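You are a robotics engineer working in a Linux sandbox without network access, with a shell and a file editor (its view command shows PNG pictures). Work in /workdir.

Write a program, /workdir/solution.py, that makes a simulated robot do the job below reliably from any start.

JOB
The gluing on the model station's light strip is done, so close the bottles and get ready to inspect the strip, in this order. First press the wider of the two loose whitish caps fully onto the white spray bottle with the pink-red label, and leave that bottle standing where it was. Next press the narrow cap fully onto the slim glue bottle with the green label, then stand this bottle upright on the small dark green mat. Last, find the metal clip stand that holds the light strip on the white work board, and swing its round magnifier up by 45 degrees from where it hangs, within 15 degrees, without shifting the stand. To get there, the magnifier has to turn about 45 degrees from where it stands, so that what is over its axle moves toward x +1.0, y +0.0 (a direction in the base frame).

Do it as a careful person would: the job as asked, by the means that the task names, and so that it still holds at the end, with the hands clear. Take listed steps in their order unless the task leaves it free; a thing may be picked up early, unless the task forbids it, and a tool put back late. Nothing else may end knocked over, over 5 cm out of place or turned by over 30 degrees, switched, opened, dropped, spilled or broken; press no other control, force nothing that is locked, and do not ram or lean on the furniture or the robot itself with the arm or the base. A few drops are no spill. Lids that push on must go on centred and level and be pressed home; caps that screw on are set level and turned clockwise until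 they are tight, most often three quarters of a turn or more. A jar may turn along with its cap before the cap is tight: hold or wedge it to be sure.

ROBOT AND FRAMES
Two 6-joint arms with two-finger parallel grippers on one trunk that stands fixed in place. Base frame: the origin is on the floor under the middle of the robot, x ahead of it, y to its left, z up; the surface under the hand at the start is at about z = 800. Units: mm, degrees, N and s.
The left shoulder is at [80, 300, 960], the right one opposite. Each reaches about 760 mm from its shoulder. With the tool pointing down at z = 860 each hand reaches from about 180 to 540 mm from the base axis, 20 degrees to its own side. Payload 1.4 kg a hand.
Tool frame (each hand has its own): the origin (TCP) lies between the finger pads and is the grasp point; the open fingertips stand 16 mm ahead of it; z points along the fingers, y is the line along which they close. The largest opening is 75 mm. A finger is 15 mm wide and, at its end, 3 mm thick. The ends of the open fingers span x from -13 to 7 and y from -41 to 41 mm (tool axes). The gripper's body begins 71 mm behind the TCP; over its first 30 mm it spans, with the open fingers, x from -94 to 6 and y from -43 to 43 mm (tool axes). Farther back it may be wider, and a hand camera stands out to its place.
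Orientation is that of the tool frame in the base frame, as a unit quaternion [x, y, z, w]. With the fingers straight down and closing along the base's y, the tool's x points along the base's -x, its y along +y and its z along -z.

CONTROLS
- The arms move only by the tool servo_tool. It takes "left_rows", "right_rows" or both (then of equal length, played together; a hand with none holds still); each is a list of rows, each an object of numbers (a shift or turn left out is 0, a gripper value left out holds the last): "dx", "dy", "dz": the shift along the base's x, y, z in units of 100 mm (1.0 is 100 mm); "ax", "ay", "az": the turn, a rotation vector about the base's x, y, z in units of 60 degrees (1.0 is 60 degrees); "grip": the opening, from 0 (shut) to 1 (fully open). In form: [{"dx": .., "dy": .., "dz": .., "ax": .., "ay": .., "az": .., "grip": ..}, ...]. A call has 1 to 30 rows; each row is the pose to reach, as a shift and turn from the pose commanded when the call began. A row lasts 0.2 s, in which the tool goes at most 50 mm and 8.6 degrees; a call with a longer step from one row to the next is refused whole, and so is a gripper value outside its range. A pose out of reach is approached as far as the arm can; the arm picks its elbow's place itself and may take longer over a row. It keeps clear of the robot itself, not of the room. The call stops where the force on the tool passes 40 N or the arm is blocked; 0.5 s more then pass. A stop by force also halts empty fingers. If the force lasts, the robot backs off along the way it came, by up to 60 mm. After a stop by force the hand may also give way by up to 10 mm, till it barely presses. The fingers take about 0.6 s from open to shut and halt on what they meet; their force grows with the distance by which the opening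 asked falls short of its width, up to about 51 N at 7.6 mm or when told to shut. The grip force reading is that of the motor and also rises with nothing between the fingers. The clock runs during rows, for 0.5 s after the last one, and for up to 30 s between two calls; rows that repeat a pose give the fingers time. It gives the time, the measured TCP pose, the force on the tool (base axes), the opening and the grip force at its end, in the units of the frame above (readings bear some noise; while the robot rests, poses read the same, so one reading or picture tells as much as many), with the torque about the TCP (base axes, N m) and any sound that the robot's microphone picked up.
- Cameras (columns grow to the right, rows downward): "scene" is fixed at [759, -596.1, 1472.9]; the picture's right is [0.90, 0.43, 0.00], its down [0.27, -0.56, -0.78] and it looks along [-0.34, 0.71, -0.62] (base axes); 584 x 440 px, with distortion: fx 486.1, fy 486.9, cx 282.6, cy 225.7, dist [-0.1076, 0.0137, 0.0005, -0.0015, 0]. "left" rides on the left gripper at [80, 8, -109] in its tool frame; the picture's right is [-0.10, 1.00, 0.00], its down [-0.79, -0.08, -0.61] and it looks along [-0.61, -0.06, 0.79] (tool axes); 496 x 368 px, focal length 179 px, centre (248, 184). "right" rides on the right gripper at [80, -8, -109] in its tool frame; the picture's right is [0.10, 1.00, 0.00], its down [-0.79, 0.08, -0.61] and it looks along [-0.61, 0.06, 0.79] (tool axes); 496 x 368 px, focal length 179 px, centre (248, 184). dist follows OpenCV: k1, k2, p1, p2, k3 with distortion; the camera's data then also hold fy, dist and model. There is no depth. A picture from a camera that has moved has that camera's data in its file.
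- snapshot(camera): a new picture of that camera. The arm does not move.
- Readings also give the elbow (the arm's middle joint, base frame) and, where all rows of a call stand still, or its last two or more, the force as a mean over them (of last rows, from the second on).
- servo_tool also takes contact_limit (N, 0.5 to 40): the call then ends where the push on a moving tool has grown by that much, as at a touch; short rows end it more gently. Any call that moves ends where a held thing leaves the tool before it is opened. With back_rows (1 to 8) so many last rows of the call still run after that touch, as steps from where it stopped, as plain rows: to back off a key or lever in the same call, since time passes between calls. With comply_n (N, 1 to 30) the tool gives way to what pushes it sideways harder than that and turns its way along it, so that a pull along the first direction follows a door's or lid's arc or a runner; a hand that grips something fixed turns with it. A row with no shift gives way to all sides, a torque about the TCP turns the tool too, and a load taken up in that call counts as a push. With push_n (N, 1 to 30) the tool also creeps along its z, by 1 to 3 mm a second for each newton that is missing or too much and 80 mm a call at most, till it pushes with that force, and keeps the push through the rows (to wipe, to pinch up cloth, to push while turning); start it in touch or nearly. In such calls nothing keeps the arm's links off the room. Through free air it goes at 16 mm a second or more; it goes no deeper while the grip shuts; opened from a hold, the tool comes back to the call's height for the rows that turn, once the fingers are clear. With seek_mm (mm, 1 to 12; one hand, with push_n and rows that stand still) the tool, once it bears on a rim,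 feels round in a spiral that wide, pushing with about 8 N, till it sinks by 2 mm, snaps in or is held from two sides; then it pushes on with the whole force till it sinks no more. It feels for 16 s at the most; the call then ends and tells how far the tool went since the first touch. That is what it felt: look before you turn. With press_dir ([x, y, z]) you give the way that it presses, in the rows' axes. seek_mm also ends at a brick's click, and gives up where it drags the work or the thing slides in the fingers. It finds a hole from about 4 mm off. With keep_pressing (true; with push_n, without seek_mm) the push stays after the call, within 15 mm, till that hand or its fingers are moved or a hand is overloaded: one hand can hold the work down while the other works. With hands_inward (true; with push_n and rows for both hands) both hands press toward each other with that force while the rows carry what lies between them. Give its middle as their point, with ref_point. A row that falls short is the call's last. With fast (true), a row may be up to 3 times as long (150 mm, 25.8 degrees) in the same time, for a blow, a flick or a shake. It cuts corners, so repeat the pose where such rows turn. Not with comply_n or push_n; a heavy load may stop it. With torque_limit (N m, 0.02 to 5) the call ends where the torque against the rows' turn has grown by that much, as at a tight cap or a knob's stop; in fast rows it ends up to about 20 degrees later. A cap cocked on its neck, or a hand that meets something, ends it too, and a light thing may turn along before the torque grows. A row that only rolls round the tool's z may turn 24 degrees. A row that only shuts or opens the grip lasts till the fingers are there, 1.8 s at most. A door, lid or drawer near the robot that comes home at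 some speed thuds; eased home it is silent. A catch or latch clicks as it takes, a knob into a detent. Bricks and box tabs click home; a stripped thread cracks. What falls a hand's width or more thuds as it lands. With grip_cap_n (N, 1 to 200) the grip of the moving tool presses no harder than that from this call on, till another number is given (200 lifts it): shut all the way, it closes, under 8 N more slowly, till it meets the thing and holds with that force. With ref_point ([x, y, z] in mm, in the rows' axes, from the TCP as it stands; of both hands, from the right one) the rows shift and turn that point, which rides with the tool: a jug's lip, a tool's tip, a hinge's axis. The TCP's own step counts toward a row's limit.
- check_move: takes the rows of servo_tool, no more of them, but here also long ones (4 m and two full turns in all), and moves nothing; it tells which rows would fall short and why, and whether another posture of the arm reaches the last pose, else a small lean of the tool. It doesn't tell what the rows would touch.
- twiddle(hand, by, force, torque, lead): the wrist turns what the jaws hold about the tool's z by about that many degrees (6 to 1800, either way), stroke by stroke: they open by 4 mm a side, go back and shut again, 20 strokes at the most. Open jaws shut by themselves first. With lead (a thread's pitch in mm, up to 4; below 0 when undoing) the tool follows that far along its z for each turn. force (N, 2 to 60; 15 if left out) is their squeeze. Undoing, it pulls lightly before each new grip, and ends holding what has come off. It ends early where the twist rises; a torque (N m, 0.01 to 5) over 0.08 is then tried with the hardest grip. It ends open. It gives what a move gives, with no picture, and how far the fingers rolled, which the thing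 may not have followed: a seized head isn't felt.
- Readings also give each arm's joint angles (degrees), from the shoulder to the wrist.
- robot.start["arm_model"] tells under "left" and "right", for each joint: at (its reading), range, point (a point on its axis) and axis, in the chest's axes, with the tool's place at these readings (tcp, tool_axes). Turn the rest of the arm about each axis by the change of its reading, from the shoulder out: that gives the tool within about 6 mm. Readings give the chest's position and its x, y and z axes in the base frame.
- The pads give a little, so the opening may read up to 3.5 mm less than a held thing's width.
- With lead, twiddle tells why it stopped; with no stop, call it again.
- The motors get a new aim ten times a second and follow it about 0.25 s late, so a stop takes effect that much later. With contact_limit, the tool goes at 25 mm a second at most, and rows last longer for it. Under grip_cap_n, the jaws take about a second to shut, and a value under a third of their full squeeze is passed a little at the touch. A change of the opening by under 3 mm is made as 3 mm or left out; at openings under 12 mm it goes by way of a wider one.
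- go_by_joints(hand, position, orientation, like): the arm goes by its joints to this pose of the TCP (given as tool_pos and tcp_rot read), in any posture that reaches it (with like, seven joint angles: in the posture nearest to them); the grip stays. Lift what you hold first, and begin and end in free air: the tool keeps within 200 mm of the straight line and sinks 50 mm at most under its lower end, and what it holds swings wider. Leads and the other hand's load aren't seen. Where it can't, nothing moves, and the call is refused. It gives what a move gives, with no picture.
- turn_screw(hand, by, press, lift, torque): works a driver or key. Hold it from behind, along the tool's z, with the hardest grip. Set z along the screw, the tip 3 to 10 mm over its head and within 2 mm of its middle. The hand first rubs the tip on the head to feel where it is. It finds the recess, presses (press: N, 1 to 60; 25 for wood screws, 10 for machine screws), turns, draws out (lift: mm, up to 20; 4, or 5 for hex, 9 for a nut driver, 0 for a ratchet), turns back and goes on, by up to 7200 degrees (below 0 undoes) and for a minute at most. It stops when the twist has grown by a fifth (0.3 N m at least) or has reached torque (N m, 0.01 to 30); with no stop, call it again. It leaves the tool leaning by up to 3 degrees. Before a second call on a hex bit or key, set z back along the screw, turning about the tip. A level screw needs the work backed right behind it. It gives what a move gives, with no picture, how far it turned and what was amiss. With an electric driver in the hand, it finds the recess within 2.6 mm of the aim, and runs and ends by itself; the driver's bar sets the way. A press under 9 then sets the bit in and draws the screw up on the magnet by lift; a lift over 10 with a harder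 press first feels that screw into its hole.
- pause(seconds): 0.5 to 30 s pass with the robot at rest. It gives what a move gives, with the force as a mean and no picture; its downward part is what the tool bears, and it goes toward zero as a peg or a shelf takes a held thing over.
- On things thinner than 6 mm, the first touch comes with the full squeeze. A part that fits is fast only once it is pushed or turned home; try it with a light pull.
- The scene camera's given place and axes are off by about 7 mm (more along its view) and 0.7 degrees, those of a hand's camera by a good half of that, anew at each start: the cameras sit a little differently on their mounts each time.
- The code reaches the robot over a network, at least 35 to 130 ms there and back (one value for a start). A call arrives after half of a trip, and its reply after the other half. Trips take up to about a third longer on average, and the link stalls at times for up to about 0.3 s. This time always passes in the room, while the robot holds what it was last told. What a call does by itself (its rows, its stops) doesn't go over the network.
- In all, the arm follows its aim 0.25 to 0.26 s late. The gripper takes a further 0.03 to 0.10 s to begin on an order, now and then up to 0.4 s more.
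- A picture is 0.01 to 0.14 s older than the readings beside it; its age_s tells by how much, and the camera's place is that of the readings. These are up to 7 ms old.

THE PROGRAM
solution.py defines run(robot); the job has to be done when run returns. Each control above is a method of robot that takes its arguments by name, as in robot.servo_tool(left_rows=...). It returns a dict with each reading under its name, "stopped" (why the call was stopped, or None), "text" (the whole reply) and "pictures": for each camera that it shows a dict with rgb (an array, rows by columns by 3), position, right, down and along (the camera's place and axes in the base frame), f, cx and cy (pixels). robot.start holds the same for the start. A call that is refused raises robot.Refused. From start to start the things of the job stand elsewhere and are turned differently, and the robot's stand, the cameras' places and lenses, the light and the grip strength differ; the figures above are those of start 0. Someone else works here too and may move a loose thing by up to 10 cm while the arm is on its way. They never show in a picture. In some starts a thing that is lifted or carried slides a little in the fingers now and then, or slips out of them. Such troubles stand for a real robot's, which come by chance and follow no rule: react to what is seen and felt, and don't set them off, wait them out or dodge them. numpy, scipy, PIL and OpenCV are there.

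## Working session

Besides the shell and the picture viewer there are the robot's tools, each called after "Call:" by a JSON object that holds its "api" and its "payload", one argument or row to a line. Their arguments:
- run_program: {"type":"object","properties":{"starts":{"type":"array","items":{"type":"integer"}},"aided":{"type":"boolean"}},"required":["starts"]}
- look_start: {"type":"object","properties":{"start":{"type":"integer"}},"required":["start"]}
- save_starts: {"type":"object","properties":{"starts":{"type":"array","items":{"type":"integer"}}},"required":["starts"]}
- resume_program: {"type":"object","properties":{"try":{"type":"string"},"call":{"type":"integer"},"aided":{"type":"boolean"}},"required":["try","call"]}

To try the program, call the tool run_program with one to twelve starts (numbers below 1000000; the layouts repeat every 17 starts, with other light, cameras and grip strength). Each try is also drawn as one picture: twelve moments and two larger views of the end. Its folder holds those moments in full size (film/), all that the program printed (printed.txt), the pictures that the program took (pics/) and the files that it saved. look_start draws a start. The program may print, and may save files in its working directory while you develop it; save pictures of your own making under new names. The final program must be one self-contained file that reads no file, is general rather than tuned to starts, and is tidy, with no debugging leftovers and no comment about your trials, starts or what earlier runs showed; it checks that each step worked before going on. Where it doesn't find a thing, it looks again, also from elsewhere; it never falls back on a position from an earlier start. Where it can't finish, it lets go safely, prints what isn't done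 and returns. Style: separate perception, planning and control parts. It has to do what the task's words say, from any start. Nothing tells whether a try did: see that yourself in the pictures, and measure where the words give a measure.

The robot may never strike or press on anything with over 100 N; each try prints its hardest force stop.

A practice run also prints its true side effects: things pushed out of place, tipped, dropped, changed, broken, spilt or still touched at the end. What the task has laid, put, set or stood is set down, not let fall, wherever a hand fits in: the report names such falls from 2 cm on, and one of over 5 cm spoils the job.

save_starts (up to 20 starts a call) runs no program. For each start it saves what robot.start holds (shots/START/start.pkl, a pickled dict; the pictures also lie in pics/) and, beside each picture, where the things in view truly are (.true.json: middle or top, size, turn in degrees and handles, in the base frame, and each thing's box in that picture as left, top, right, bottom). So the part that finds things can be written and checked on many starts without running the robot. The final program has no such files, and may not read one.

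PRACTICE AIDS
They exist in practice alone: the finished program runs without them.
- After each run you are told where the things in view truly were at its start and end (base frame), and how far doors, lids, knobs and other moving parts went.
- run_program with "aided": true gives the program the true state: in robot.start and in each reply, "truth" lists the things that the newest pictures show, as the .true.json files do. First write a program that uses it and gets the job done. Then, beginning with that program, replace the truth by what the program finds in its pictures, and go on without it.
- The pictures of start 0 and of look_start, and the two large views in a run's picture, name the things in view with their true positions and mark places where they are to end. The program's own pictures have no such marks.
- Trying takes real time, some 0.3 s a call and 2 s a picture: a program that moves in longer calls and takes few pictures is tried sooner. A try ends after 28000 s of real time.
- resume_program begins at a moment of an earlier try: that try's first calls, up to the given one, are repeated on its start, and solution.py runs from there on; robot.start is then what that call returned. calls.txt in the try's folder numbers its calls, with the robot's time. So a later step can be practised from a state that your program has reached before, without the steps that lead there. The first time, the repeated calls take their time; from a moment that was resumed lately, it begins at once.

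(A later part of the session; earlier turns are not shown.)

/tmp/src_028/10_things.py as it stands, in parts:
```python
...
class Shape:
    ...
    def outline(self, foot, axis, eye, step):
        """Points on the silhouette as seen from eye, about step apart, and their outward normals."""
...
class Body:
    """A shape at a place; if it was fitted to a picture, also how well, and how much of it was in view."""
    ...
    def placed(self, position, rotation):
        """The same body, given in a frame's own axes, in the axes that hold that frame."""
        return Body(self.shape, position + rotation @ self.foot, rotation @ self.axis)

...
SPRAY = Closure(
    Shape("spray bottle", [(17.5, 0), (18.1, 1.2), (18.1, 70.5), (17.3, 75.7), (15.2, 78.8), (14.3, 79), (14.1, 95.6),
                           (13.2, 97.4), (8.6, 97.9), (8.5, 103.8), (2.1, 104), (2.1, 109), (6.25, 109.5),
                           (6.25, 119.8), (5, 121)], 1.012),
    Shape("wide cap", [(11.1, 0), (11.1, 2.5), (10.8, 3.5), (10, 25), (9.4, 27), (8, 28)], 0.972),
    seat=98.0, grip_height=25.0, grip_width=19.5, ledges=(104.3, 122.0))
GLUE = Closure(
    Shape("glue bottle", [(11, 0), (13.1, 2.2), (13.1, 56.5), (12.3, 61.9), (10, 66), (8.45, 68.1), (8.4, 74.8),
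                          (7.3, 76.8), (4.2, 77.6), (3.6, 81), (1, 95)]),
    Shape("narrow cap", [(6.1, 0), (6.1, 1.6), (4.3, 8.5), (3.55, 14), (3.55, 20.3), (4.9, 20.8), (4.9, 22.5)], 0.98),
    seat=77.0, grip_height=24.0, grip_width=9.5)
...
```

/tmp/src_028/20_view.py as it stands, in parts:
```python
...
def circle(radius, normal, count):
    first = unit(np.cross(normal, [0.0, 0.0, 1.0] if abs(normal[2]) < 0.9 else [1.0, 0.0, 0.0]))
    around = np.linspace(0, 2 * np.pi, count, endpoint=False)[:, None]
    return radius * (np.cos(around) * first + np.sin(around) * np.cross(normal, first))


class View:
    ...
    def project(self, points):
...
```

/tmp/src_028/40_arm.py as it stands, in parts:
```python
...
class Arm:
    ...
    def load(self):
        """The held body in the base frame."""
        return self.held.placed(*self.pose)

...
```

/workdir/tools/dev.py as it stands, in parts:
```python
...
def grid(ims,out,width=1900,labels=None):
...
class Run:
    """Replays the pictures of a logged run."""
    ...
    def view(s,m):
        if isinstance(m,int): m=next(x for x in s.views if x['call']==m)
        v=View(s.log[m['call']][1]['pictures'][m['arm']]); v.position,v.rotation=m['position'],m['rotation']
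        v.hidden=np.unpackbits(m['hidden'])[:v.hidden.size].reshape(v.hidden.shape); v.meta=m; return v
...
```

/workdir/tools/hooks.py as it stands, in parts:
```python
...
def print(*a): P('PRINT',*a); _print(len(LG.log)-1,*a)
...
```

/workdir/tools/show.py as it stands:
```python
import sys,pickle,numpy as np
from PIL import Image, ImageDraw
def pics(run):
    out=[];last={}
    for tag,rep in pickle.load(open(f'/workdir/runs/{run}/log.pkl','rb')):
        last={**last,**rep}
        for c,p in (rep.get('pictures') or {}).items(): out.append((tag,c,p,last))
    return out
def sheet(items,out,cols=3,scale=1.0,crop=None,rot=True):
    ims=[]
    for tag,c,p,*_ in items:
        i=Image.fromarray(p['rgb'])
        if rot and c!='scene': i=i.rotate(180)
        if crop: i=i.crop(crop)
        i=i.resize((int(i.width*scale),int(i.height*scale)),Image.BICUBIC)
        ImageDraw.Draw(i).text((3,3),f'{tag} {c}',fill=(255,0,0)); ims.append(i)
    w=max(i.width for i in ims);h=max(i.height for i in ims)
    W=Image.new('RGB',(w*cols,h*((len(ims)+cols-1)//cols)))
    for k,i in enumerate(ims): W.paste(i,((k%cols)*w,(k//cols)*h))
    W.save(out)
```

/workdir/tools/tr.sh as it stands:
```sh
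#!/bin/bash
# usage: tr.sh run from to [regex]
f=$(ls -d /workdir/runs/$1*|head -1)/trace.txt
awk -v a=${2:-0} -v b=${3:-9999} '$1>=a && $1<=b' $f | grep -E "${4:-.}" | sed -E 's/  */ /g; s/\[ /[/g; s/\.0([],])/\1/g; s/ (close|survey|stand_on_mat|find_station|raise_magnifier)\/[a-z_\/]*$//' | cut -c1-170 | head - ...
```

Call:
{"api": "run_program", "payload": {
  "starts": [101,108,110,111,112,113,114,115,116]
}}

```text
start 101: the program ran to its end; ended at 309 s after 211 calls; force stops 0; side effects: none; picture: runs/029_start101/film.png
truly, at the start (base frame, mm): glue activator bottle middle [477.0, -102.0, 852.0], turned 152.0 degrees; instant glue bottle middle [527.0, 192.0, 847.0], turned 13.0 degrees; small craft mat middle [654.0, -122.0, 803.0], turned -90.0 degrees; magnifier middle [669.0, 35.0, 856.0], turned to -0.2 degrees (shut -5.0, open 95.0); spray cap middle [500.0, -210.0, 814.0], turned -90.0 degrees; glue cap middle [490.0, 130.0, 811.0], turned -90.0 degrees; activator spray button middle [477.0, -102.0, 915.0], slid to -0.0 (shut 0.0, open 5.0); notched model roof middle [670.0, 300.0, 810.0], turned -84.0 degrees; model entrance steps middle [630.0, 460.0, 806.0], turned -86.0 degrees; green circuit board middle [725.0, 402.0, 801.0], turned -98.0 degrees; pliers handle middle [744.0, -214.0, 828.0], turned to 34.0 degrees (shut 0.0, open 50.0); spare-clamp wing nut middle [739.0, 119.0, 863.0], turned to -0.0 degrees (shut -180.0, open 90.0); long-nose pliers middle [782.0, -221.0, 828.0], turned 63.0 degrees; yellow strip lead middle [765.0, -151.0, 881.0]; blue strip lead middle [754.0, -88.0, 846.0]; solder reel middle [801.0, 391.0, 815.0], turned -70.0 degrees
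truly, at the end (base frame, mm): glue activator bottle middle [477.0, -102.0, 852.0], turned 151.0 degrees; instant glue bottle middle [660.0, -123.0, 851.0], turned -16.0 degrees; small craft mat middle [654.0, -122.0, 803.0], turned -90.0 degrees; magnifier middle [669.0, 32.0, 914.0], turned to 47.0 degrees (shut -5.0, open 95.0); spray cap middle [477.0, -102.0, 912.0], turned -85.0 degrees; model entrance steps middle [630.0, 460.0, 806.0], turned -86.0 degrees; notched model roof middle [670.0, 300.0, 810.0], turned -84.0 degrees
truly, parts that move: magnifier turns from -5 (shut) to 95 (open) degrees: -0.2 at the start, -0.2 to 47 on the way, 47 at the end; activator spray button slides from 0 (shut) to 5 (open) mm: -0 at the start, -0 to -0 on the way, -0 at the end; pliers handle turns from 0 (shut) to 50 (open) degrees: 34 at the start, 34 to 34 on the way, 34 at the end; spare-clamp wing nut turns from -180 (shut) to 90 (open) degrees: -0 at the start, -0 to -0 on the way, 0 at the end; magnifier wing nut turns from -180 (shut) to 90 (open) degrees: 0 at the start, 0 to 0 on the way, 0 at the end; stand cross bar turns from -60 (shut) to 60 (open) degrees: -0 at the start, -0.1 to -0 on the way, -0.1 at the end; clip arm turns from -60 (shut) to 60 (open) degrees: -0 at the start, -0.1 to -0 on the way, -0.1 at the end; crocodile clip turns from 0 (shut) to 26 (open) degrees: -0.1 at the start, -0.1 to -0.1 on the way, -0.1 at the end
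210 All done.

start 108: the program ran to its end; ended at 287 s after 200 calls; force stops 0; side effects: none; picture: runs/029_start108/film.png
truly, at the start (base frame, mm): glue activator bottle middle [380.0, -148.0, 852.0], turned -65.0 degrees; instant glue bottle middle [519.0, 170.0, 847.0], turned -138.0 degrees; small craft mat middle [604.0, -122.0, 803.0], turned -90.0 degrees; magnifier middle [619.0, 35.0, 856.0], turned to -0.2 degrees (shut -5.0, open 95.0); spray cap middle [450.0, -210.0, 814.0], turned -90.0 degrees; activator spray button middle [380.0, -148.0, 915.0], slid to -0.0 (shut 0.0, open 5.0); glue cap middle [440.0, 130.0, 811.0], turned -90.0 degrees; notched model roof middle [620.0, 300.0, 810.0], turned -84.0 degrees; pliers handle middle [694.0, -214.0, 828.0], turned to 34.0 degrees (shut 0.0, open 50.0); spare clamp pin middle [679.0, 119.0, 851.0], turned to -0.0 degrees (shut -50.0, open 50.0); long-nose pliers middle [732.0, -221.0, 828.0], turned 63.0 degrees; spare-clamp wing nut middle [689.0, 119.0, 863.0], turned to -0.0 degrees (shut -180.0, open 90.0); yellow strip lead middle [715.0, -151.0, 881.0]; blue strip lead middle [704.0, -88.0, 846.0]; magnifier wing nut middle [675.0, 31.0, 886.0], turned to 0.0 degrees (shut -180.0, open 90.0); stand cross bar middle [700.0, 47.0, 876.0], turned to -0.0 degrees (shut -60.0, open 60.0)
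truly, at the end (base frame, mm): glue activator bottle middle [380.0, -148.0, 852.0], turned -65.0 degrees; instant glue bottle middle [604.0, -125.0, 851.0], turned -166.0 degrees; small craft mat middle [604.0, -122.0, 803.0], turned -90.0 degrees; magnifier middle [624.0, 27.0, 915.0], turned to 47.7 degrees (shut -5.0, open 95.0); spray cap middle [380.0, -148.0, 912.0], turned -101.0 degrees; notched model roof middle [620.0, 300.0, 810.0], turned -84.0 degrees; glue cap middle [604.0, -125.0, 892.0], turned -104.0 degrees; model wall panel middle [460.0, -750.0, 801.0], turned -90.0 degrees
truly, parts that move: magnifier turns from -5 (shut) to 95 (open) degrees: -0.2 at the start, -0.3 to 47.7 on the way, 47.7 at the end; activator spray button slides from 0 (shut) to 5 (open) mm: -0 at the start, -0 to -0 on the way, -0 at the end; pliers handle turns from 0 (shut) to 50 (open) degrees: 34 at the start, 34 to 34 on the way, 34 at the end; spare clamp pin turns from -50 (shut) to 50 (open) degrees: -0 at the start, -0 to -0 on the way, -0 at the end; spare-clamp wing nut turns from -180 (shut) to 90 (open) degrees: -0 at the start, -0 to -0 on the way, -0 at the end; magnifier wing nut turns from -180 (shut) to 90 (open) degrees: 0 at the start, 0 to 0 on the way, 0 at the end; stand cross bar turns from -60 (shut) to 60 (open) degrees: -0 at the start, -0.3 to -0 on the way, -0.3 at the end; clip wing nut turns from -180 (shut) to 90 (open) degrees: 0 at the start, 0 to 0 on the way, 0 at the end
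199 All done.

start 110: the program ran to its end; ended at 248 s after 174 calls; force stops 0; side effects: none; picture: runs/029_start110/film.png
truly, at the start (base frame, mm): glue activator bottle middle [312.0, -140.0, 852.0], turned 66.0 degrees; instant glue bottle middle [300.0, 123.0, 847.0], turned 168.0 degrees; small craft mat middle [554.0, -72.0, 803.0], turned -90.0 degrees; magnifier middle [569.0, 85.0, 856.0], turned to -0.2 degrees (shut -5.0, open 95.0); glue cap middle [390.0, 180.0, 811.0], turned -90.0 degrees; spray cap middle [400.0, -160.0, 814.0], turned -90.0 degrees; activator spray button middle [312.0, -140.0, 915.0], slid to -0.0 (shut 0.0, open 5.0); notched model roof middle [570.0, 350.0, 810.0], turned -84.0 degrees; model entrance steps middle [530.0, 510.0, 806.0], turned -86.0 degrees; spare clamp pin middle [629.0, 169.0, 851.0], turned to -0.0 degrees (shut -50.0, open 50.0); spare-clamp wing nut middle [639.0, 169.0, 863.0], turned to -0.0 degrees (shut -180.0, open 90.0); pliers handle middle [644.0, -164.0, 828.0], turned to 34.0 degrees (shut 0.0, open 50.0); long-nose pliers middle [682.0, -171.0, 828.0], turned 63.0 degrees; magnifier wing nut middle [625.0, 81.0, 886.0], turned to 0.0 degrees (shut -180.0, open 90.0); stand cross bar middle [650.0, 97.0, 876.0], turned to -0.0 degrees (shut -60.0, open 60.0); yellow strip lead middle [665.0, -101.0, 881.0]
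truly, at the end (base frame, mm): glue activator bottle middle [314.0, -139.0, 852.0], turned 66.0 degrees; instant glue bottle middle [557.0, -71.0, 851.0], turned 133.0 degrees; small craft mat middle [554.0, -72.0, 803.0], turned -90.0 degrees; magnifier middle [570.0, 79.0, 915.0], turned to 48.0 degrees (shut -5.0, open 95.0); spray cap middle [314.0, -139.0, 912.0], turned -127.0 degrees; model entrance steps middle [530.0, 510.0, 806.0], turned -86.0 degrees; notched model roof middle [570.0, 350.0, 810.0], turned -84.0 degrees; model wall panel middle [410.0, -700.0, 801.0], turned -90.0 degrees; sponge middle [290.0, -780.0, 816.0]; spare clamp pin middle [622.0, 166.0, 851.0], turned to -0.0 degrees (shut -50.0, open 50.0); glue cap middle [557.0, -71.0, 892.0], turned -133.0 degrees; spare-clamp wing nut middle [632.0, 167.0, 863.0], turned to -0.0 degrees (shut -180.0, open 90.0); pliers handle middle [644.0, -164.0, 828.0], turned to 34.0 degrees (shut 0.0, open 50.0)
truly, parts that move: magnifier turns from -5 (shut) to 95 (open) degrees: -0.2 at the start, -0.2 to 48 on the way, 48 at the end; activator spray button slides from 0 (shut) to 5 (open) mm: -0 at the start, -0 to -0 on the way, -0 at the end; spare clamp pin turns from -50 (shut) to 50 (open) degrees: -0 at the start, -0 to -0 on the way, -0 at the end; spare-clamp wing nut turns from -180 (shut) to 90 (open) degrees: -0 at the start, -0 to -0 on the way, -0 at the end; pliers handle turns from 0 (shut) to 50 (open) degrees: 34 at the start, 34 to 34 on the way, 34 at the end; magnifier wing nut turns from -180 (shut) to 90 (open) degrees: 0 at the start, 0 to 0 on the way, 0 at the end; stand cross bar turns from -60 (shut) to 60 (open) degrees: -0 at the start, -0.1 to -0 on the way, -0.1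 at the end; clip arm turns from -60 (shut) to 60 (open) degrees: -0 at the start, -0.1 to -0 on the way, -0.1 at the end
173 All done.

start 111: the program ran to its end; ended at 300 s after 201 calls; force stops 0; side effects: none; picture: runs/029_start111/film.png
truly, at the start (base frame, mm): glue activator bottle middle [370.0, -41.0, 852.0], turned 45.0 degrees; instant glue bottle middle [396.0, 194.0, 847.0], turned 10.0 degrees; small craft mat middle [604.0, -72.0, 803.0], turned -90.0 degrees; magnifier middle [619.0, 85.0, 856.0], turned to -0.2 degrees (shut -5.0, open 95.0); glue cap middle [440.0, 180.0, 811.0], turned -90.0 degrees; spray cap middle [450.0, -160.0, 814.0], turned -90.0 degrees; notched model roof middle [620.0, 350.0, 810.0], turned -84.0 degrees; activator spray button middle [370.0, -41.0, 915.0], slid to -0.0 (shut 0.0, open 5.0); model entrance steps middle [580.0, 510.0, 806.0], turned -86.0 degrees; spare clamp pin middle [679.0, 169.0, 851.0], turned to -0.0 degrees (shut -50.0, open 50.0); spare-clamp wing nut middle [689.0, 169.0, 863.0], turned to -0.0 degrees (shut -180.0, open 90.0); pliers handle middle [694.0, -164.0, 828.0], turned to 34.0 degrees (shut 0.0, open 50.0); magnifier wing nut middle [675.0, 81.0, 886.0], turned to 0.0 degrees (shut -180.0, open 90.0); long-nose pliers middle [732.0, -171.0, 828.0], turned 63.0 degrees; stand cross bar middle [700.0, 97.0, 876.0], turned to -0.0 degrees (shut -60.0, open 60.0); helping-hands stand middle [700.0, 86.0, 851.0], turned -91.0 degrees
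truly, at the end (base frame, mm): glue activator bottle middle [370.0, -41.0, 852.0], turned 45.0 degrees; instant glue bottle middle [606.0, -81.0, 851.0], turned -25.0 degrees; small craft mat middle [604.0, -72.0, 803.0], turned -90.0 degrees; magnifier middle [620.0, 81.0, 909.0], turned to 42.6 degrees (shut -5.0, open 95.0); notched model roof middle [620.0, 350.0, 810.0], turned -84.0 degrees; spray cap middle [370.0, -41.0, 912.0], turned -71.0 degrees; model wall panel middle [460.0, -700.0, 801.0], turned -90.0 degrees; sponge middle [340.0, -780.0, 816.0]; glue cap middle [606.0, -81.0, 892.0], turned -147.0 degrees
truly, parts that move: magnifier turns from -5 (shut) to 95 (open) degrees: -0.2 at the start, -0.2 to 42.6 on the way, 42.6 at the end; activator spray button slides from 0 (shut) to 5 (open) mm: -0 at the start, -0 to -0 on the way, -0 at the end; spare clamp pin turns from -50 (shut) to 50 (open) degrees: -0 at the start, -0 to -0 on the way, -0 at the end; spare-clamp wing nut turns from -180 (shut) to 90 (open) degrees: -0 at the start, -0 to -0 on the way, 0 at the end; pliers handle turns from 0 (shut) to 50 (open) degrees: 34 at the start, 34 to 34 on the way, 34 at the end; magnifier wing nut turns from -180 (shut) to 90 (open) degrees: 0 at the start, 0 to 0 on the way, 0 at the end; stand cross bar turns from -60 (shut) to 60 (open) degrees: -0 at the start, -0.2 to -0 on the way, -0.2 at the end; bar wing nut turns from -180 (shut) to 90 (open) degrees: -0 at the start, -0 to -0 on the way, -0 at the end
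200 All done.

start 112: the program ran to its end; ended at 281 s after 194 calls; force stops 0; side effects: none; picture: runs/029_start112/film.png
truly, at the start (base frame, mm): glue activator bottle middle [416.0, 60.0, 852.0], turned 5.0 degrees; instant glue bottle middle [344.0, 225.0, 847.0], turned -177.0 degrees; small craft mat middle [554.0, -72.0, 803.0], turned -90.0 degrees; magnifier middle [569.0, 85.0, 856.0], turned to -0.2 degrees (shut -5.0, open 95.0); glue cap middle [390.0, 180.0, 811.0], turned -90.0 degrees; spray cap middle [400.0, -160.0, 814.0], turned -90.0 degrees; notched model roof middle [570.0, 350.0, 810.0], turned -84.0 degrees; activator spray button middle [416.0, 60.0, 915.0], slid to -0.0 (shut 0.0, open 5.0); model entrance steps middle [530.0, 510.0, 806.0], turned -86.0 degrees; spare clamp pin middle [629.0, 169.0, 851.0], turned to -0.0 degrees (shut -50.0, open 50.0); spare-clamp wing nut middle [639.0, 169.0, 863.0], turned to -0.0 degrees (shut -180.0, open 90.0); green circuit board middle [625.0, 452.0, 801.0], turned -98.0 degrees; pliers handle middle [644.0, -164.0, 828.0], turned to 34.0 degrees (shut 0.0, open 50.0); long-nose pliers middle [682.0, -171.0, 828.0], turned 63.0 degrees; magnifier wing nut middle [625.0, 81.0, 886.0], turned to 0.0 degrees (shut -180.0, open 90.0); stand cross bar middle [650.0, 97.0, 876.0], turned to -0.0 degrees (shut -60.0, open 60.0)
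truly, at the end (base frame, mm): glue activator bottle middle [416.0, 61.0, 852.0], turned 5.0 degrees; instant glue bottle middle [565.0, -69.0, 851.0], turned 145.0 degrees; small craft mat middle [554.0, -72.0, 803.0], turned -90.0 degrees; magnifier middle [574.0, 79.0, 915.0], turned to 47.8 degrees (shut -5.0, open 95.0); model entrance steps middle [530.0, 510.0, 806.0], turned -86.0 degrees; notched model roof middle [570.0, 350.0, 810.0], turned -84.0 degrees; activator spray button middle [416.0, 61.0, 915.0], slid to -0.0 (shut 0.0, open 5.0); spray cap middle [416.0, 61.0, 912.0], turned -68.0 degrees; green circuit board middle [625.0, 452.0, 801.0], turned -98.0 degrees; model wall panel middle [410.0, -700.0, 801.0], turned -90.0 degrees; soldering iron middle [702.0, 535.0, 842.0], turned -90.0 degrees; spare clamp pin middle [627.0, 165.0, 851.0], turned to -0.0 degrees (shut -50.0, open 50.0); spare-clamp wing nut middle [637.0, 165.0, 863.0], turned to 0.0 degrees (shut -180.0, open 90.0); sponge middle [290.0, -780.0, 816.0]; solder reel middle [701.0, 441.0, 815.0], turned -70.0 degrees; glue cap middle [565.0, -69.0, 892.0], turned 167.0 degrees
truly, parts that move: magnifier turns from -5 (shut) to 95 (open) degrees: -0.2 at the start, -0.2 to 47.8 on the way, 47.8 at the end; activator spray button slides from 0 (shut) to 5 (open) mm: -0 at the start, -0 to -0 on the way, -0 at the end; spare clamp pin turns from -50 (shut) to 50 (open) degrees: -0 at the start, -0 to -0 on the way, -0 at the end; spare-clamp wing nut turns from -180 (shut) to 90 (open) degrees: -0 at the start, -0 to -0 on the way, 0 at the end; pliers handle turns from 0 (shut) to 50 (open) degrees: 34 at the start, 34 to 34 on the way, 34 at the end; magnifier wing nut turns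 from -180 (shut) to 90 (open) degrees: 0 at the start, 0 to 0 on the way, 0 at the end; stand cross bar turns from -60 (shut) to 60 (open) degrees: -0 at the start, -0.2 to -0 on the way, -0.2 at the end; clip wing nut turns from -180 (shut) to 90 (open) degrees: 0 at the start, 0 to 0 on the way, 0 at the end
193 All done.

start 113: the program ran to its end; ended at 528 s after 233 calls; force stops 1, the hardest at 45 N; side effects: glue tipped; picture: runs/029_start113/film.png
truly, at the start (base frame, mm): glue activator bottle middle [413.0, -62.0, 852.0], turned -150.0 degrees; instant glue bottle middle [430.0, 89.0, 847.0], turned -10.0 degrees; small craft mat middle [654.0, -72.0, 803.0], turned -90.0 degrees; magnifier middle [669.0, 85.0, 856.0], turned to -0.2 degrees (shut -5.0, open 95.0); glue cap middle [490.0, 180.0, 811.0], turned -90.0 degrees; spray cap middle [500.0, -160.0, 814.0], turned -90.0 degrees; activator spray button middle [413.0, -62.0, 915.0], slid to -0.0 (shut 0.0, open 5.0); notched model roof middle [670.0, 350.0, 810.0], turned -84.0 degrees; model entrance steps middle [630.0, 510.0, 806.0], turned -86.0 degrees; spare clamp pin middle [729.0, 169.0, 851.0], turned to -0.0 degrees (shut -50.0, open 50.0); spare-clamp wing nut middle [739.0, 169.0, 863.0], turned to -0.0 degrees (shut -180.0, open 90.0); pliers handle middle [744.0, -164.0, 828.0], turned to 34.0 degrees (shut 0.0, open 50.0); magnifier wing nut middle [725.0, 81.0, 886.0], turned to 0.0 degrees (shut -180.0, open 90.0); long-nose pliers middle [782.0, -171.0, 828.0], turned 63.0 degrees; stand cross bar middle [750.0, 97.0, 876.0], turned to -0.0 degrees (shut -60.0, open 60.0); helping-hands stand middle [750.0, 86.0, 851.0], turned -91.0 degrees
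truly, at the end (base frame, mm): glue activator bottle middle [413.0, -62.0, 852.0], turned -151.0 degrees; small craft mat middle [654.0, -72.0, 803.0], turned -90.0 degrees; magnifier middle [669.0, 85.0, 856.0], turned to -0.2 degrees (shut -5.0, open 95.0); glue cap middle [499.0, 174.0, 811.0], turned -84.0 degrees; spray cap middle [413.0, -62.0, 912.0], turned -75.0 degrees; model wall panel middle [510.0, -700.0, 801.0], turned -90.0 degrees; notched model roof middle [670.0, 350.0, 810.0], turned -84.0 degrees; sponge middle [390.0, -780.0, 816.0]
truly, parts that move: magnifier turns from -5 (shut) to 95 (open) degrees: -0.2 at the start, -0.2 to -0.2 on the way, -0.2 at the end; activator spray button slides from 0 (shut) to 5 (open) mm: -0 at the start, -0 to -0 on the way, -0 at the end; spare clamp pin turns from -50 (shut) to 50 (open) degrees: -0 at the start, -0 to -0 on the way, -0 at the end; spare-clamp wing nut turns from -180 (shut) to 90 (open) degrees: -0 at the start, -0 to -0 on the way, -0 at the end; pliers handle turns from 0 (shut) to 50 (open) degrees: 34 at the start, 34 to 34 on the way, 34 at the end; magnifier wing nut turns from -180 (shut) to 90 (open) degrees: 0 at the start, 0 to 0 on the way, 0 at the end; stand cross bar turns from -60 (shut) to 60 (open) degrees: -0 at the start, -0 to -0 on the way, -0 at the end; bar wing nut turns from -180 (shut) to 90 (open) degrees: -0 at the start, -0 to -0 on the way, -0 at the end
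108 While trying to cap the glue bottle: the left arm was stopped: stopped in row 8 (left hand): the force on the tool passed its limit at 45 N (the readings are from after the stop); the commanded pose is now the measured one.
160 While trying to cap the glue bottle: the glue bottle is not where it was seen.
196 While trying to cap the glue bottle: the glue bottle is not where it was seen.
232 While trying to cap the glue bottle: the glue bottle is not where it was seen.
232 Not done: cap the glue bottle; stand the glue bottle on the mat; swing the magnifier up

start 114: the program ran to its end; ended at 273 s after 193 calls; force stops 0; side effects: none; picture: runs/029_start114/film.png
truly, at the start (base frame, mm): glue activator bottle middle [452.0, -108.0, 852.0], turned -90.0 degrees; instant glue bottle middle [328.0, 183.0, 847.0], turned -126.0 degrees; small craft mat middle [554.0, -22.0, 803.0], turned -90.0 degrees; magnifier middle [569.0, 135.0, 856.0], turned to -0.2 degrees (shut -5.0, open 95.0); glue cap middle [390.0, 230.0, 811.0], turned -90.0 degrees; spray cap middle [400.0, -110.0, 814.0], turned -90.0 degrees; activator spray button middle [452.0, -108.0, 915.0], slid to -0.0 (shut 0.0, open 5.0); notched model roof middle [570.0, 400.0, 810.0], turned -84.0 degrees; spare clamp pin middle [629.0, 219.0, 851.0], turned to -0.0 degrees (shut -50.0, open 50.0); spare-clamp wing nut middle [639.0, 219.0, 863.0], turned to -0.0 degrees (shut -180.0, open 90.0); magnifier wing nut middle [625.0, 131.0, 886.0], turned to 0.0 degrees (shut -180.0, open 90.0); stand cross bar middle [650.0, 147.0, 876.0], turned to -0.0 degrees (shut -60.0, open 60.0); helping-hands stand middle [650.0, 136.0, 851.0], turned -91.0 degrees; model entrance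 steps middle [530.0, 560.0, 806.0], turned -86.0 degrees; bar wing nut middle [663.0, 154.0, 879.0], turned to -0.0 degrees (shut -180.0, open 90.0); pliers handle middle [644.0, -114.0, 828.0], turned to 34.0 degrees (shut 0.0, open 50.0)
truly, at the end (base frame, mm): glue activator bottle middle [453.0, -108.0, 852.0], turned -89.0 degrees; instant glue bottle middle [552.0, -18.0, 851.0], turned -136.0 degrees; small craft mat middle [554.0, -22.0, 803.0], turned -90.0 degrees; magnifier middle [574.0, 132.0, 911.0], turned to 44.6 degrees (shut -5.0, open 95.0); notched model roof middle [570.0, 400.0, 810.0], turned -84.0 degrees; spray cap middle [453.0, -108.0, 912.0], turned -88.0 degrees; model wall panel middle [410.0, -650.0, 801.0], turned -90.0 degrees; sponge middle [290.0, -730.0, 816.0]; spare clamp pin middle [629.0, 218.0, 851.0], turned to -0.0 degrees (shut -50.0, open 50.0); spare-clamp wing nut middle [640.0, 218.0, 863.0], turned to -0.0 degrees (shut -180.0, open 90.0); magnifier wing nut middle [636.0, 129.0, 893.0], turned to 0.0 degrees (shut -180.0, open 90.0); wire spool middle [609.0, -629.0, 815.0], turned 60.0 degrees; stand cross bar middle [652.0, 147.0, 876.0], turned to -0.1 degrees (shut -60.0, open 60.0); bar wing nut middle [666.0, 154.0, 879.0], turned to -0.0 degrees (shut -180.0, open 90.0)
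truly, parts that move: magnifier turns from -5 (shut) to 95 (open) degrees: -0.2 at the start, -0.2 to 44.6 on the way, 44.6 at the end; activator spray button slides from 0 (shut) to 5 (open) mm: -0 at the start, -0 to -0 on the way, -0 at the end; spare clamp pin turns from -50 (shut) to 50 (open) degrees: -0 at the start, -0 to -0 on the way, -0 at the end; spare-clamp wing nut turns from -180 (shut) to 90 (open) degrees: -0 at the start, -0 to -0 on the way, -0 at the end; magnifier wing nut turns from -180 (shut) to 90 (open) degrees: 0 at the start, 0 to 0 on the way, 0 at the end; stand cross bar turns from -60 (shut) to 60 (open) degrees: -0 at the start, -0.1 to -0 on the way, -0.1 at the end; bar wing nut turns from -180 (shut) to 90 (open) degrees: -0 at the start, -0 to -0 on the way, -0 at the end; pliers handle turns from 0 (shut) to 50 (open) degrees: 34 at the start, 34 to 34 on the way, 34 at the end
192 All done.

start 115: the program ran to its end; ended at 272 s after 188 calls; force stops 0; side effects: none; picture: runs/029_start115/film.png
truly, at the start (base frame, mm): glue activator bottle middle [392.0, 65.0, 852.0], turned 84.0 degrees; instant glue bottle middle [451.0, 268.0, 847.0], turned -167.0 degrees; small craft mat middle [604.0, -22.0, 803.0], turned -90.0 degrees; magnifier middle [619.0, 135.0, 856.0], turned to -0.2 degrees (shut -5.0, open 95.0); spray cap middle [450.0, -110.0, 814.0], turned -90.0 degrees; activator spray button middle [392.0, 65.0, 915.0], slid to -0.0 (shut 0.0, open 5.0); notched model roof middle [620.0, 400.0, 810.0], turned -84.0 degrees; spare clamp pin middle [679.0, 219.0, 851.0], turned to -0.0 degrees (shut -50.0, open 50.0); spare-clamp wing nut middle [689.0, 219.0, 863.0], turned to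 -0.0 degrees (shut -180.0, open 90.0); magnifier wing nut middle [675.0, 131.0, 886.0], turned to 0.0 degrees (shut -180.0, open 90.0); model entrance steps middle [580.0, 560.0, 806.0], turned -86.0 degrees; stand cross bar middle [700.0, 147.0, 876.0], turned to -0.0 degrees (shut -60.0, open 60.0); helping-hands stand middle [700.0, 136.0, 851.0], turned -91.0 degrees; green circuit board middle [675.0, 502.0, 801.0], turned -98.0 degrees; pliers handle middle [694.0, -114.0, 828.0], turned to 34.0 degrees (shut 0.0, open 50.0); model wall panel middle [460.0, -650.0, 801.0], turned -90.0 degrees
truly, at the end (base frame, mm): glue activator bottle middle [392.0, 65.0, 852.0], turned 84.0 degrees; instant glue bottle middle [611.0, -27.0, 851.0], turned 165.0 degrees; small craft mat middle [604.0, -22.0, 803.0], turned -90.0 degrees; magnifier middle [619.0, 132.0, 912.0], turned to 45.1 degrees (shut -5.0, open 95.0); model wall panel middle [460.0, -650.0, 801.0], turned -90.0 degrees; spray cap middle [392.0, 65.0, 912.0], turned -64.0 degrees; notched model roof middle [620.0, 400.0, 810.0], turned -84.0 degrees; model entrance steps middle [580.0, 560.0, 806.0], turned -86.0 degrees; sponge middle [340.0, -730.0, 816.0]; green circuit board middle [675.0, 502.0, 801.0], turned -98.0 degrees; spare clamp pin middle [673.0, 218.0, 851.0], turned to -0.0 degrees (shut -50.0, open 50.0); top bench cabinet drawer middle [510.0, -600.0, 671.0], slid to 0.0 (shut 0.0, open 455.0); spare-clamp wing nut middle [684.0, 218.0, 863.0], turned to -0.0 degrees (shut -180.0, open 90.0)
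truly, parts that move: magnifier turns from -5 (shut) to 95 (open) degrees: -0.2 at the start, -0.2 to 45.1 on the way, 45.1 at the end; activator spray button slides from 0 (shut) to 5 (open) mm: -0 at the start, -0 to -0 on the way, -0 at the end; spare clamp pin turns from -50 (shut) to 50 (open) degrees: -0 at the start, -0 to -0 on the way, -0 at the end; spare-clamp wing nut turns from -180 (shut) to 90 (open) degrees: -0 at the start, -0 to -0 on the way, -0 at the end; magnifier wing nut turns from -180 (shut) to 90 (open) degrees: 0 at the start, 0 to 0 on the way, 0 at the end; stand cross bar turns from -60 (shut) to 60 (open) degrees: -0 at the start, -0.1 to -0 on the way, -0.1 at the end; pliers handle turns from 0 (shut) to 50 (open) degrees: 34 at the start, 34 to 34 on the way, 34 at the end; clip wing nut turns from -180 (shut) to 90 (open) degrees: 0 at the start, 0 to 0 on the way, 0 at the end
187 All done.

start 116: the program ran to its end; ended at 296 s after 211 calls; force stops 0; side effects: none; picture: runs/029_start116/film.png
truly, at the start (base frame, mm): glue activator bottle middle [481.0, -115.0, 852.0], turned -121.0 degrees; instant glue bottle middle [396.0, 95.0, 847.0], turned 147.0 degrees; small craft mat middle [604.0, -122.0, 803.0], turned -90.0 degrees; magnifier middle [619.0, 35.0, 856.0], turned to -0.2 degrees (shut -5.0, open 95.0); spray cap middle [450.0, -210.0, 814.0], turned -90.0 degrees; glue cap middle [440.0, 130.0, 811.0], turned -90.0 degrees; activator spray button middle [481.0, -115.0, 915.0], slid to -0.0 (shut 0.0, open 5.0); notched model roof middle [620.0, 300.0, 810.0], turned -84.0 degrees; model entrance steps middle [580.0, 460.0, 806.0], turned -86.0 degrees; green circuit board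 middle [675.0, 402.0, 801.0], turned -98.0 degrees; pliers handle middle [694.0, -214.0, 828.0], turned to 34.0 degrees (shut 0.0, open 50.0); spare-clamp wing nut middle [689.0, 119.0, 863.0], turned to -0.0 degrees (shut -180.0, open 90.0); long-nose pliers middle [732.0, -221.0, 828.0], turned 63.0 degrees; yellow strip lead middle [715.0, -151.0, 881.0]; solder reel middle [751.0, 391.0, 815.0], turned -70.0 degrees; blue strip lead middle [704.0, -88.0, 846.0]
truly, at the end (base frame, mm): glue activator bottle middle [482.0, -115.0, 852.0], turned -120.0 degrees; instant glue bottle middle [610.0, -127.0, 851.0], turned 128.0 degrees; small craft mat middle [604.0, -122.0, 803.0], turned -90.0 degrees; magnifier middle [620.0, 24.0, 913.0], turned to 45.9 degrees (shut -5.0, open 95.0); model entrance steps middle [580.0, 460.0, 806.0], turned -86.0 degrees; spray cap middle [482.0, -115.0, 912.0], turned -90.0 degrees; notched model roof middle [620.0, 300.0, 810.0], turned -84.0 degrees; green circuit board middle [675.0, 402.0, 801.0], turned -98.0 degrees; model wall panel middle [460.0, -750.0, 801.0], turned -90.0 degrees; glue cap middle [610.0, -127.0, 892.0], turned -95.0 degrees
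truly, parts that move: magnifier turns from -5 (shut) to 95 (open) degrees: -0.2 at the start, -0.2 to 45.9 on the way, 45.9 at the end; activator spray button slides from 0 (shut) to 5 (open) mm: -0 at the start, -0 to -0 on the way, -0 at the end; pliers handle turns from 0 (shut) to 50 (open) degrees: 34 at the start, 34 to 34 on the way, 34 at the end; spare-clamp wing nut turns from -180 (shut) to 90 (open) degrees: -0 at the start, -0 to -0 on the way, -0 at the end; magnifier wing nut turns from -180 (shut) to 90 (open) degrees: 0 at the start, 0 to 0 on the way, 0 at the end; clip wing nut turns from -180 (shut) to 90 (open) degrees: 0 at the start, 0 to 0 on the way, 0 at the end; clip arm turns from -60 (shut) to 60 (open) degrees: -0 at the start, -0.1 to -0 on the way, -0.1 at the end; stand cross bar turns from -60 (shut) to 60 (open) degrees: -0 at the start, -0.1 to -0 on the way, -0.1 at the end
210 All done.
```

```bash
cd /workdir && bash tools/tr.sh 029_start113 70 112 . 120
```

```text
70 go left [471.1 193.4 858.5] yaw -15 pitch 30 miss [-0.7 -0.4 -0.7] rows 7 t 119.50
71 fit narrow cap [480.6 186.6 800.4] err [nan nan nan] moved [5.7 -5.8 -6.1] tilt 0.1 q 0.77 seen 1.00 d 165
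72 slide left miss [1.1 0.9 0.7]
73 fit narrow cap [483.2 183. 797.7] err [nan nan nan] moved [2.6 -3.6 -2.7] tilt 0.1 q 0.82 seen 1.00 d 153
74 slide left miss [-0.5 0.9 0. ]
75 fit narrow cap [483.3 182.5 797.4] err [nan nan nan] moved [0.1 -0.5 -0.3] tilt 0.3 q 0.82 seen 1.00 d 146
76 slide left miss [-1. 1. -0.6]
77 fit narrow cap [482.9 182.8 797.5] err [nan nan nan] moved [-0.4 0.3 0.1] tilt 0.3 q 0.83 seen 1.00 d 145
78 shut left w 9.40 f 29.60
79 slide left miss [-1.2 0.7 -2.8] narrow cap [481.6 183.7 814.7] w 9.40 (None, None)
80 inhand narrow cap moved [-0.3 -0.1 -0.4] turn 3 q 0.76
81 go left [418.8 104.3 965. ] yaw -29 pitch 30 miss [-1.1 0.8 -2.4] rows 13 t 131.60
82 inhand narrow cap moved [3.7 0.2 -7. ] turn 3 q 0.73
82 fit spray bottle [416. -57. 795.1] err [nan nan nan] moved [3.8 -8.3 -4.9] tilt 1.3 q 0.84 seen 1.00 d 254
82 fit glue bottle [424.6 96. 799.9] err [nan nan nan] moved [0.9 0.3 -0.1] tilt 0.4 q 0.83 seen 1.00 d 190
82 plumb left glue bottle tilt [-0.2 -0.3] off [0.8 0.2 -0.4]
83 go left [427.2 93.2 932.6] yaw -29 pitch 33 miss [0.2 0.5 -1.1] rows 5 t 133.40
84 inhand narrow cap moved [2. 0.1 -3.3] turn 3 q 0.62
84 fit glue bottle [424.6 93.4 799.1] err [nan nan nan] moved [0.2 -1.5 -1. ] tilt 0.7 q 0.85 seen 1.00 d 162
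84 plumb left glue bottle tilt [-0.6 0.4] off [1. 0.2 -0.4]
85 slide left miss [-1.1 0.9 -1.4] narrow cap [421.4 95.6 902.3] w 9.40 (None, None)
86 inhand narrow cap moved [-0.7 0. 1.5] turn 0 q 0.68
86 fit glue bottle [424. 94. 797.8] err [nan nan nan] moved [0.6 -0.2 -0.9] tilt 0.5 q 0.86 seen 1.00 d 161
86 plumb left glue bottle tilt [-0.5 0.3] off [1.1 0.2 -0.4]
87 slide left miss [-0.9 0.9 -2.1] narrow cap [421.8 95.6 897.6] w 9.40 (None, None)
88 inhand narrow cap moved [-2.7 -0. 5.4] turn 17 q 0.63
88 fit glue bottle [423.1 94.5 798. ] err [nan nan nan] moved [-0.3 0.1 0.3] tilt 0.6 q 0.85 seen 0.99 d 158
88 plumb left glue bottle tilt [-0.5 0.4] off [1.3 0.2 -0.4]
89 slide left miss [0.1 0. -0. ] narrow cap [422. 95.5 894.7] w 9.40 (None, None)
90 slide left miss [-0.7 0.2 -0.8] narrow cap [421.1 95.6 889.6] w 9.40 (None, None)
91 slide left miss [-0.5 0.1 -1.5] narrow cap [421.3 95.5 884.6] w 9.40 (None, None)
92 slide left miss [-0.2 -0.3 -0.7] narrow cap [421.7 95.1 881. ] w 9.40 (None, None)
92 LOWER narrow cap True
93 push 2.00 at [-2.6 -0. 2.7] w 9.40 F [0.7 0.2 2.4] (None, None) (None, None)
94 push 4.00 at [-0. -0. 1.2] w 9.40 F [1.3 0.2 4.5] (None, None) (None, None)
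95 push 6.00 at [-0. 0.3 0.8] w 9.40 F [-0.4 -0.1 6.6] (None, None) (None, None)
96 push 8.00 at [0.2 0.2 0.5] w 9.40 F [-0.7 0.5 8.8] (None, None) (None, None)
97 push 10.00 at [0.5 0.3 0.2] w 9.40 F [0.8 -0.4 11.2] (None, None) (None, None)
98 shut left w 9.40 f 34.40
99 push 12.00 at [0.4 -0.2 -0.5] w 9.40 F [-1.1 1. 13.2] (None, None) (None, None)
100 push 14.00 at [0.3 0.2 -0.8] w 9.40 F [-1.8 1.1 14.2] (None, None) (None, None)
101 push 16.00 at [0.3 0. -1.7] w 9.40 F [-1.4 0.8 16. ] (None, None) (None, None)
102 push 18.00 at [0.7 -0.2 -2. ] w 9.40 F [-1.2 0.8 18.1] (None, None) (None, None)
103 push 20.00 at [-0.5 0.1 -3.8] w 9.40 F [-0.9 0.7 19.5] (None, None) (None, None)
104 push 22.00 at [-0.2 0.1 -8.1] w 9.40 F [-1.2 0.8 20.4] (None, None) (None, None)
105 push 24.00 at [1. -0.3 -9.8] w 9.40 F [-1.2 1.1 23. ] (None, None) (None, None)
106 !! close/fit_cap/seat_cap/press/push heard thud stopped None
106 push 26.00 at [-80.4 -0. -76.6] w 9.40 F [1.8 -0.7 5.9] (None, None) (None, None)
107 !! close/fit_cap/seat_cap/press/push heard None stopped stopped in row 8 (left hand): the force on the tool passed its limit at 45 N (the readings are from after the 
108 slide left miss [0.7 0.1 -7.8] narrow cap [352.5 136.6 901. ] w 9.40 (None, None)
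108 PRINT While trying to cap the glue bottle: the left arm was stopped: stopped in row 8 (left hand): the force on the tool passed its limit at 45 N (the readings are fr
110 go left [480.2 183.7 841.5] yaw -15 pitch 30 miss [0.3 -1.5 -6.2] rows 12 t 175.00
111 slide left miss [0.4 0.1 0.3] narrow cap [476.9 183.2 813.2] w 9.40 (None, None)
112 slide left miss [-1. 0. -1.7] narrow cap [475.4 183.1 808.2] w 9.40 (None, None)
```

View /workdir/runs/029_start113/film.png

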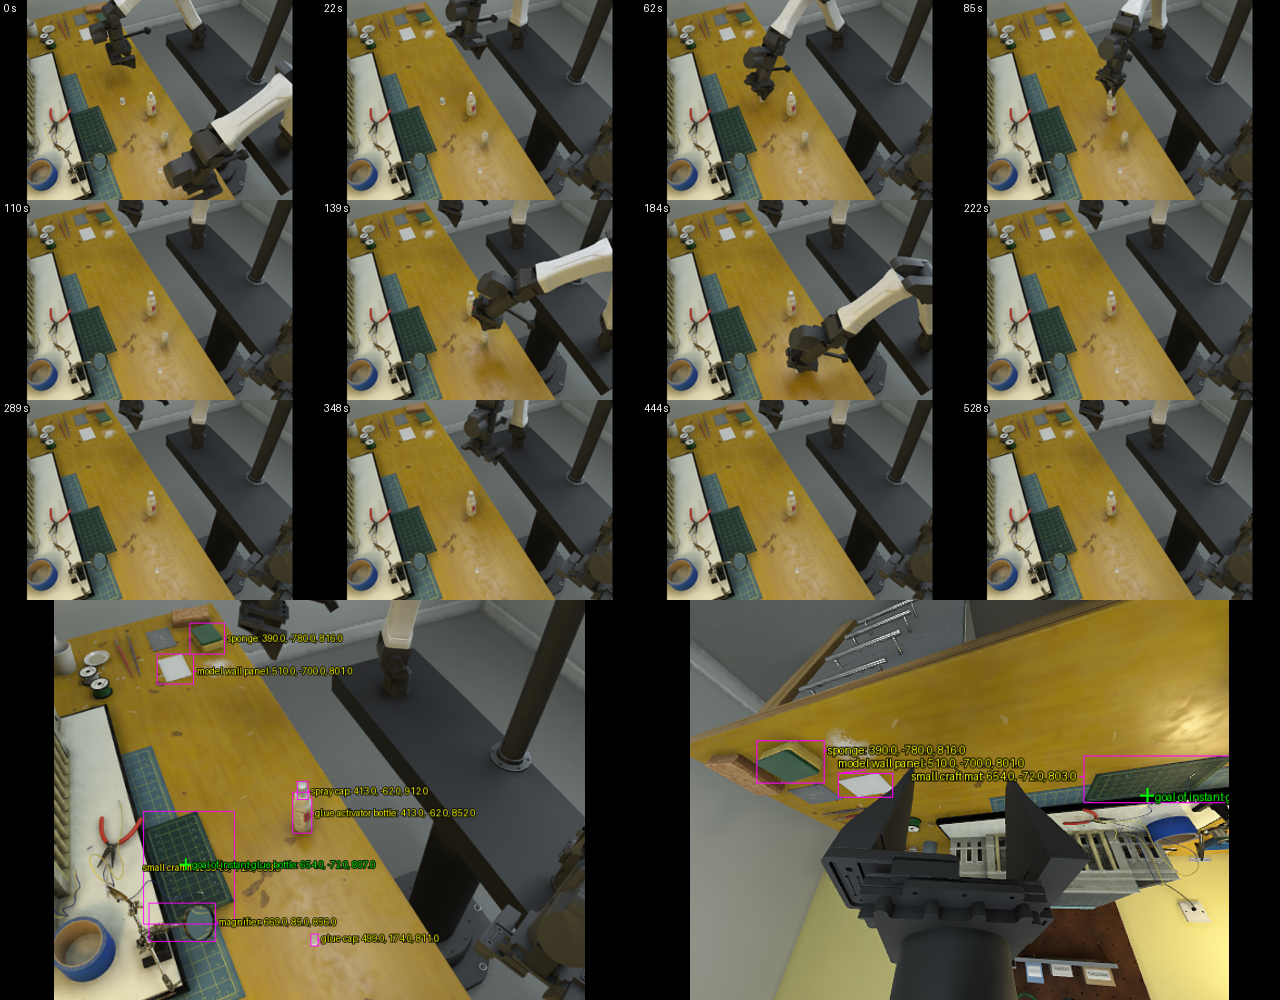

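```bash
cd /workdir && cat > tools/t49.py <<'EOF'
from dev import *
r=Run(sys.argv[1]); calls=[int(c) for c in sys.argv[2:]]
ims=[];lab=[]
for c in calls:
    v=r.view(c); m=v.meta; h=m['held']
    cl=SPRAY if h and h['name']=='wide cap' else GLUE
    pose=m['pose']; p=v.project(pose[0]+pose[1]@np.array([-5,0,12.]))
    x,y=np.rint(p).astype(int); S=7; R=32
    im=np.clip(v.colour[y-R:y+R,x-R:x+R]*1.15,0,255).astype(np.uint8); im=cv2.resize(im,None,fx=S,fy=S,interpolation=cv2.INTER_CUBIC)
    if h:
        b=Body(cl.cap,h['foot'],h['axis']).placed(*pose)
        for q in v.project(cl.cap.outline(b.foot,b.axis,v.position,2.0)[0]): cv2.circle(im,tuple(np.round(((q-[x-R,y-R]+.5)*S-.5)*16).astype(int).tolist()),14,(255,0,0),-1,cv2.LINE_AA,4)
        print(c,h['foot'],h['axis'],h['q'])
    ims.append(im[::-1,::-1]); lab.append(str(c))
grid(ims,'/workdir/view/a.png',labels=lab,width=1400)
EOF
python tools/t49.py 029_start113 77 80 82 84 86 88; python - <<'EOF'
import pickle,numpy as np
L=pickle.load(open('/workdir/runs/029_start113/log.pkl','rb'))
for i in range(88,109):
    r=L[i][1]; print(i,L[i][0][-25:],r.get('time'),r.get('left_tool_pos'),r.get('left_tcp_rot'),r.get('left_gripper_width'),r.get('left_torque'),r.get('heard'))
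EOF
```

```text
80 [ 9.27 -0.14 21.86] [-0.5  -0.   -0.87] 0.7632039985710415
82 [13.48  0.02 14.58] [-0.55  0.   -0.84] 0.7265748757171802
84 [13.48  0.02 14.58] [-0.55  0.   -0.84] 0.7265748757171802
86 [13.48  0.02 14.58] [-0.55  0.   -0.84] 0.7265748757171802
88 [13.48  0.02 14.58] [-0.55  0.   -0.84] 0.7265748757171802
88 p/centre_cap/measure/look None None None None None None
89 t_cap/lower_cap/slide/_f1 137.5 [428.6, 90.5, 916.4] [0.241, 0.925, -0.076, 0.285] 9.4 [0.06, 0.06, -0.03] None
90 t_cap/lower_cap/slide/_f1 138.7 [427.8, 90.7, 911.3] [0.241, 0.925, -0.079, 0.284] 9.4 [0.08, 0.03, -0.01] None
91 t_cap/lower_cap/slide/_f1 139.7 [428.0, 90.6, 906.3] [0.241, 0.925, -0.079, 0.284] 9.4 [0.02, 0.05, -0.01] None
92 t_cap/lower_cap/slide/_f1 140.7 [428.3, 90.2, 902.7] [0.241, 0.924, -0.079, 0.286] 9.4 [0.04, 0.07, -0.03] None
93 t_cap/seat_cap/press/push 142.3 [427.0, 91.2, 899.1] [0.241, 0.926, -0.076, 0.281] 9.4 [-0.01, -0.03, 0.01] None
94 t_cap/seat_cap/press/push 143.9 [428.9, 90.1, 897.7] [0.241, 0.924, -0.078, 0.288] 9.4 [-0.07, -0.03, -0.01] None
95 t_cap/seat_cap/press/push 145.5 [429.1, 90.4, 897.3] [0.24, 0.924, -0.077, 0.288] 9.4 [0.06, -0.05, -0.01] None
96 t_cap/seat_cap/press/push 147.1 [429.2, 90.1, 897.0] [0.24, 0.924, -0.076, 0.287] 9.4 [0.03, 0.0, -0.01] None
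97 t_cap/seat_cap/press/push 148.8 [429.5, 90.1, 896.7] [0.24, 0.924, -0.077, 0.288] 9.4 [0.04, -0.04, 0.03] None
98 t_cap/seat_cap/press/shut 149.8 [429.7, 90.0, 896.6] [0.241, 0.924, -0.077, 0.287] 9.4 [0.05, -0.02, -0.01] None
99 t_cap/seat_cap/press/push 151.4 [429.2, 89.7, 896.0] [0.241, 0.924, -0.077, 0.288] 9.4 [-0.02, -0.06, 0.0] None
100 t_cap/seat_cap/press/push 153.0 [429.3, 90.1, 895.7] [0.24, 0.924, -0.076, 0.288] 9.4 [-0.02, -0.07, -0.02] None
101 t_cap/seat_cap/press/push 154.6 [429.2, 90.0, 894.8] [0.241, 0.923, -0.078, 0.289] 9.4 [0.03, -0.13, 0.0] None
102 t_cap/seat_cap/press/push 156.2 [429.4, 89.6, 894.5] [0.241, 0.923, -0.077, 0.289] 9.4 [-0.02, -0.12, 0.0] None
103 t_cap/seat_cap/press/push 157.8 [428.6, 90.4, 892.7] [0.241, 0.924, -0.077, 0.288] 9.4 [-0.02, -0.15, -0.04] None
104 t_cap/seat_cap/press/push 159.4 [428.9, 90.2, 888.4] [0.24, 0.924, -0.076, 0.287] 9.4 [0.0, -0.15, 0.03] None
105 t_cap/seat_cap/press/push 161.0 [429.6, 89.3, 886.7] [0.242, 0.923, -0.077, 0.29] 9.4 [-0.03, -0.21, -0.02] None
106 t_cap/seat_cap/press/push 162.6 [364.8, 126.5, 816.1] [0.251, 0.958, -0.035, 0.132] 9.4 [-0.14, -0.19, -0.03] thud
107 t_cap/seat_cap/press/push 164.7 [363.7, 128.4, 815.8] [0.248, 0.957, -0.037, 0.144] 9.4 [0.01, -0.06, 0.0] None
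108 it_cap/lift_cap/slide/_f1 170.9 [364.4, 128.5, 919.2] [0.249, 0.957, -0.036, 0.143] 9.4 [-0.05, -0.02, -0.04] None
```

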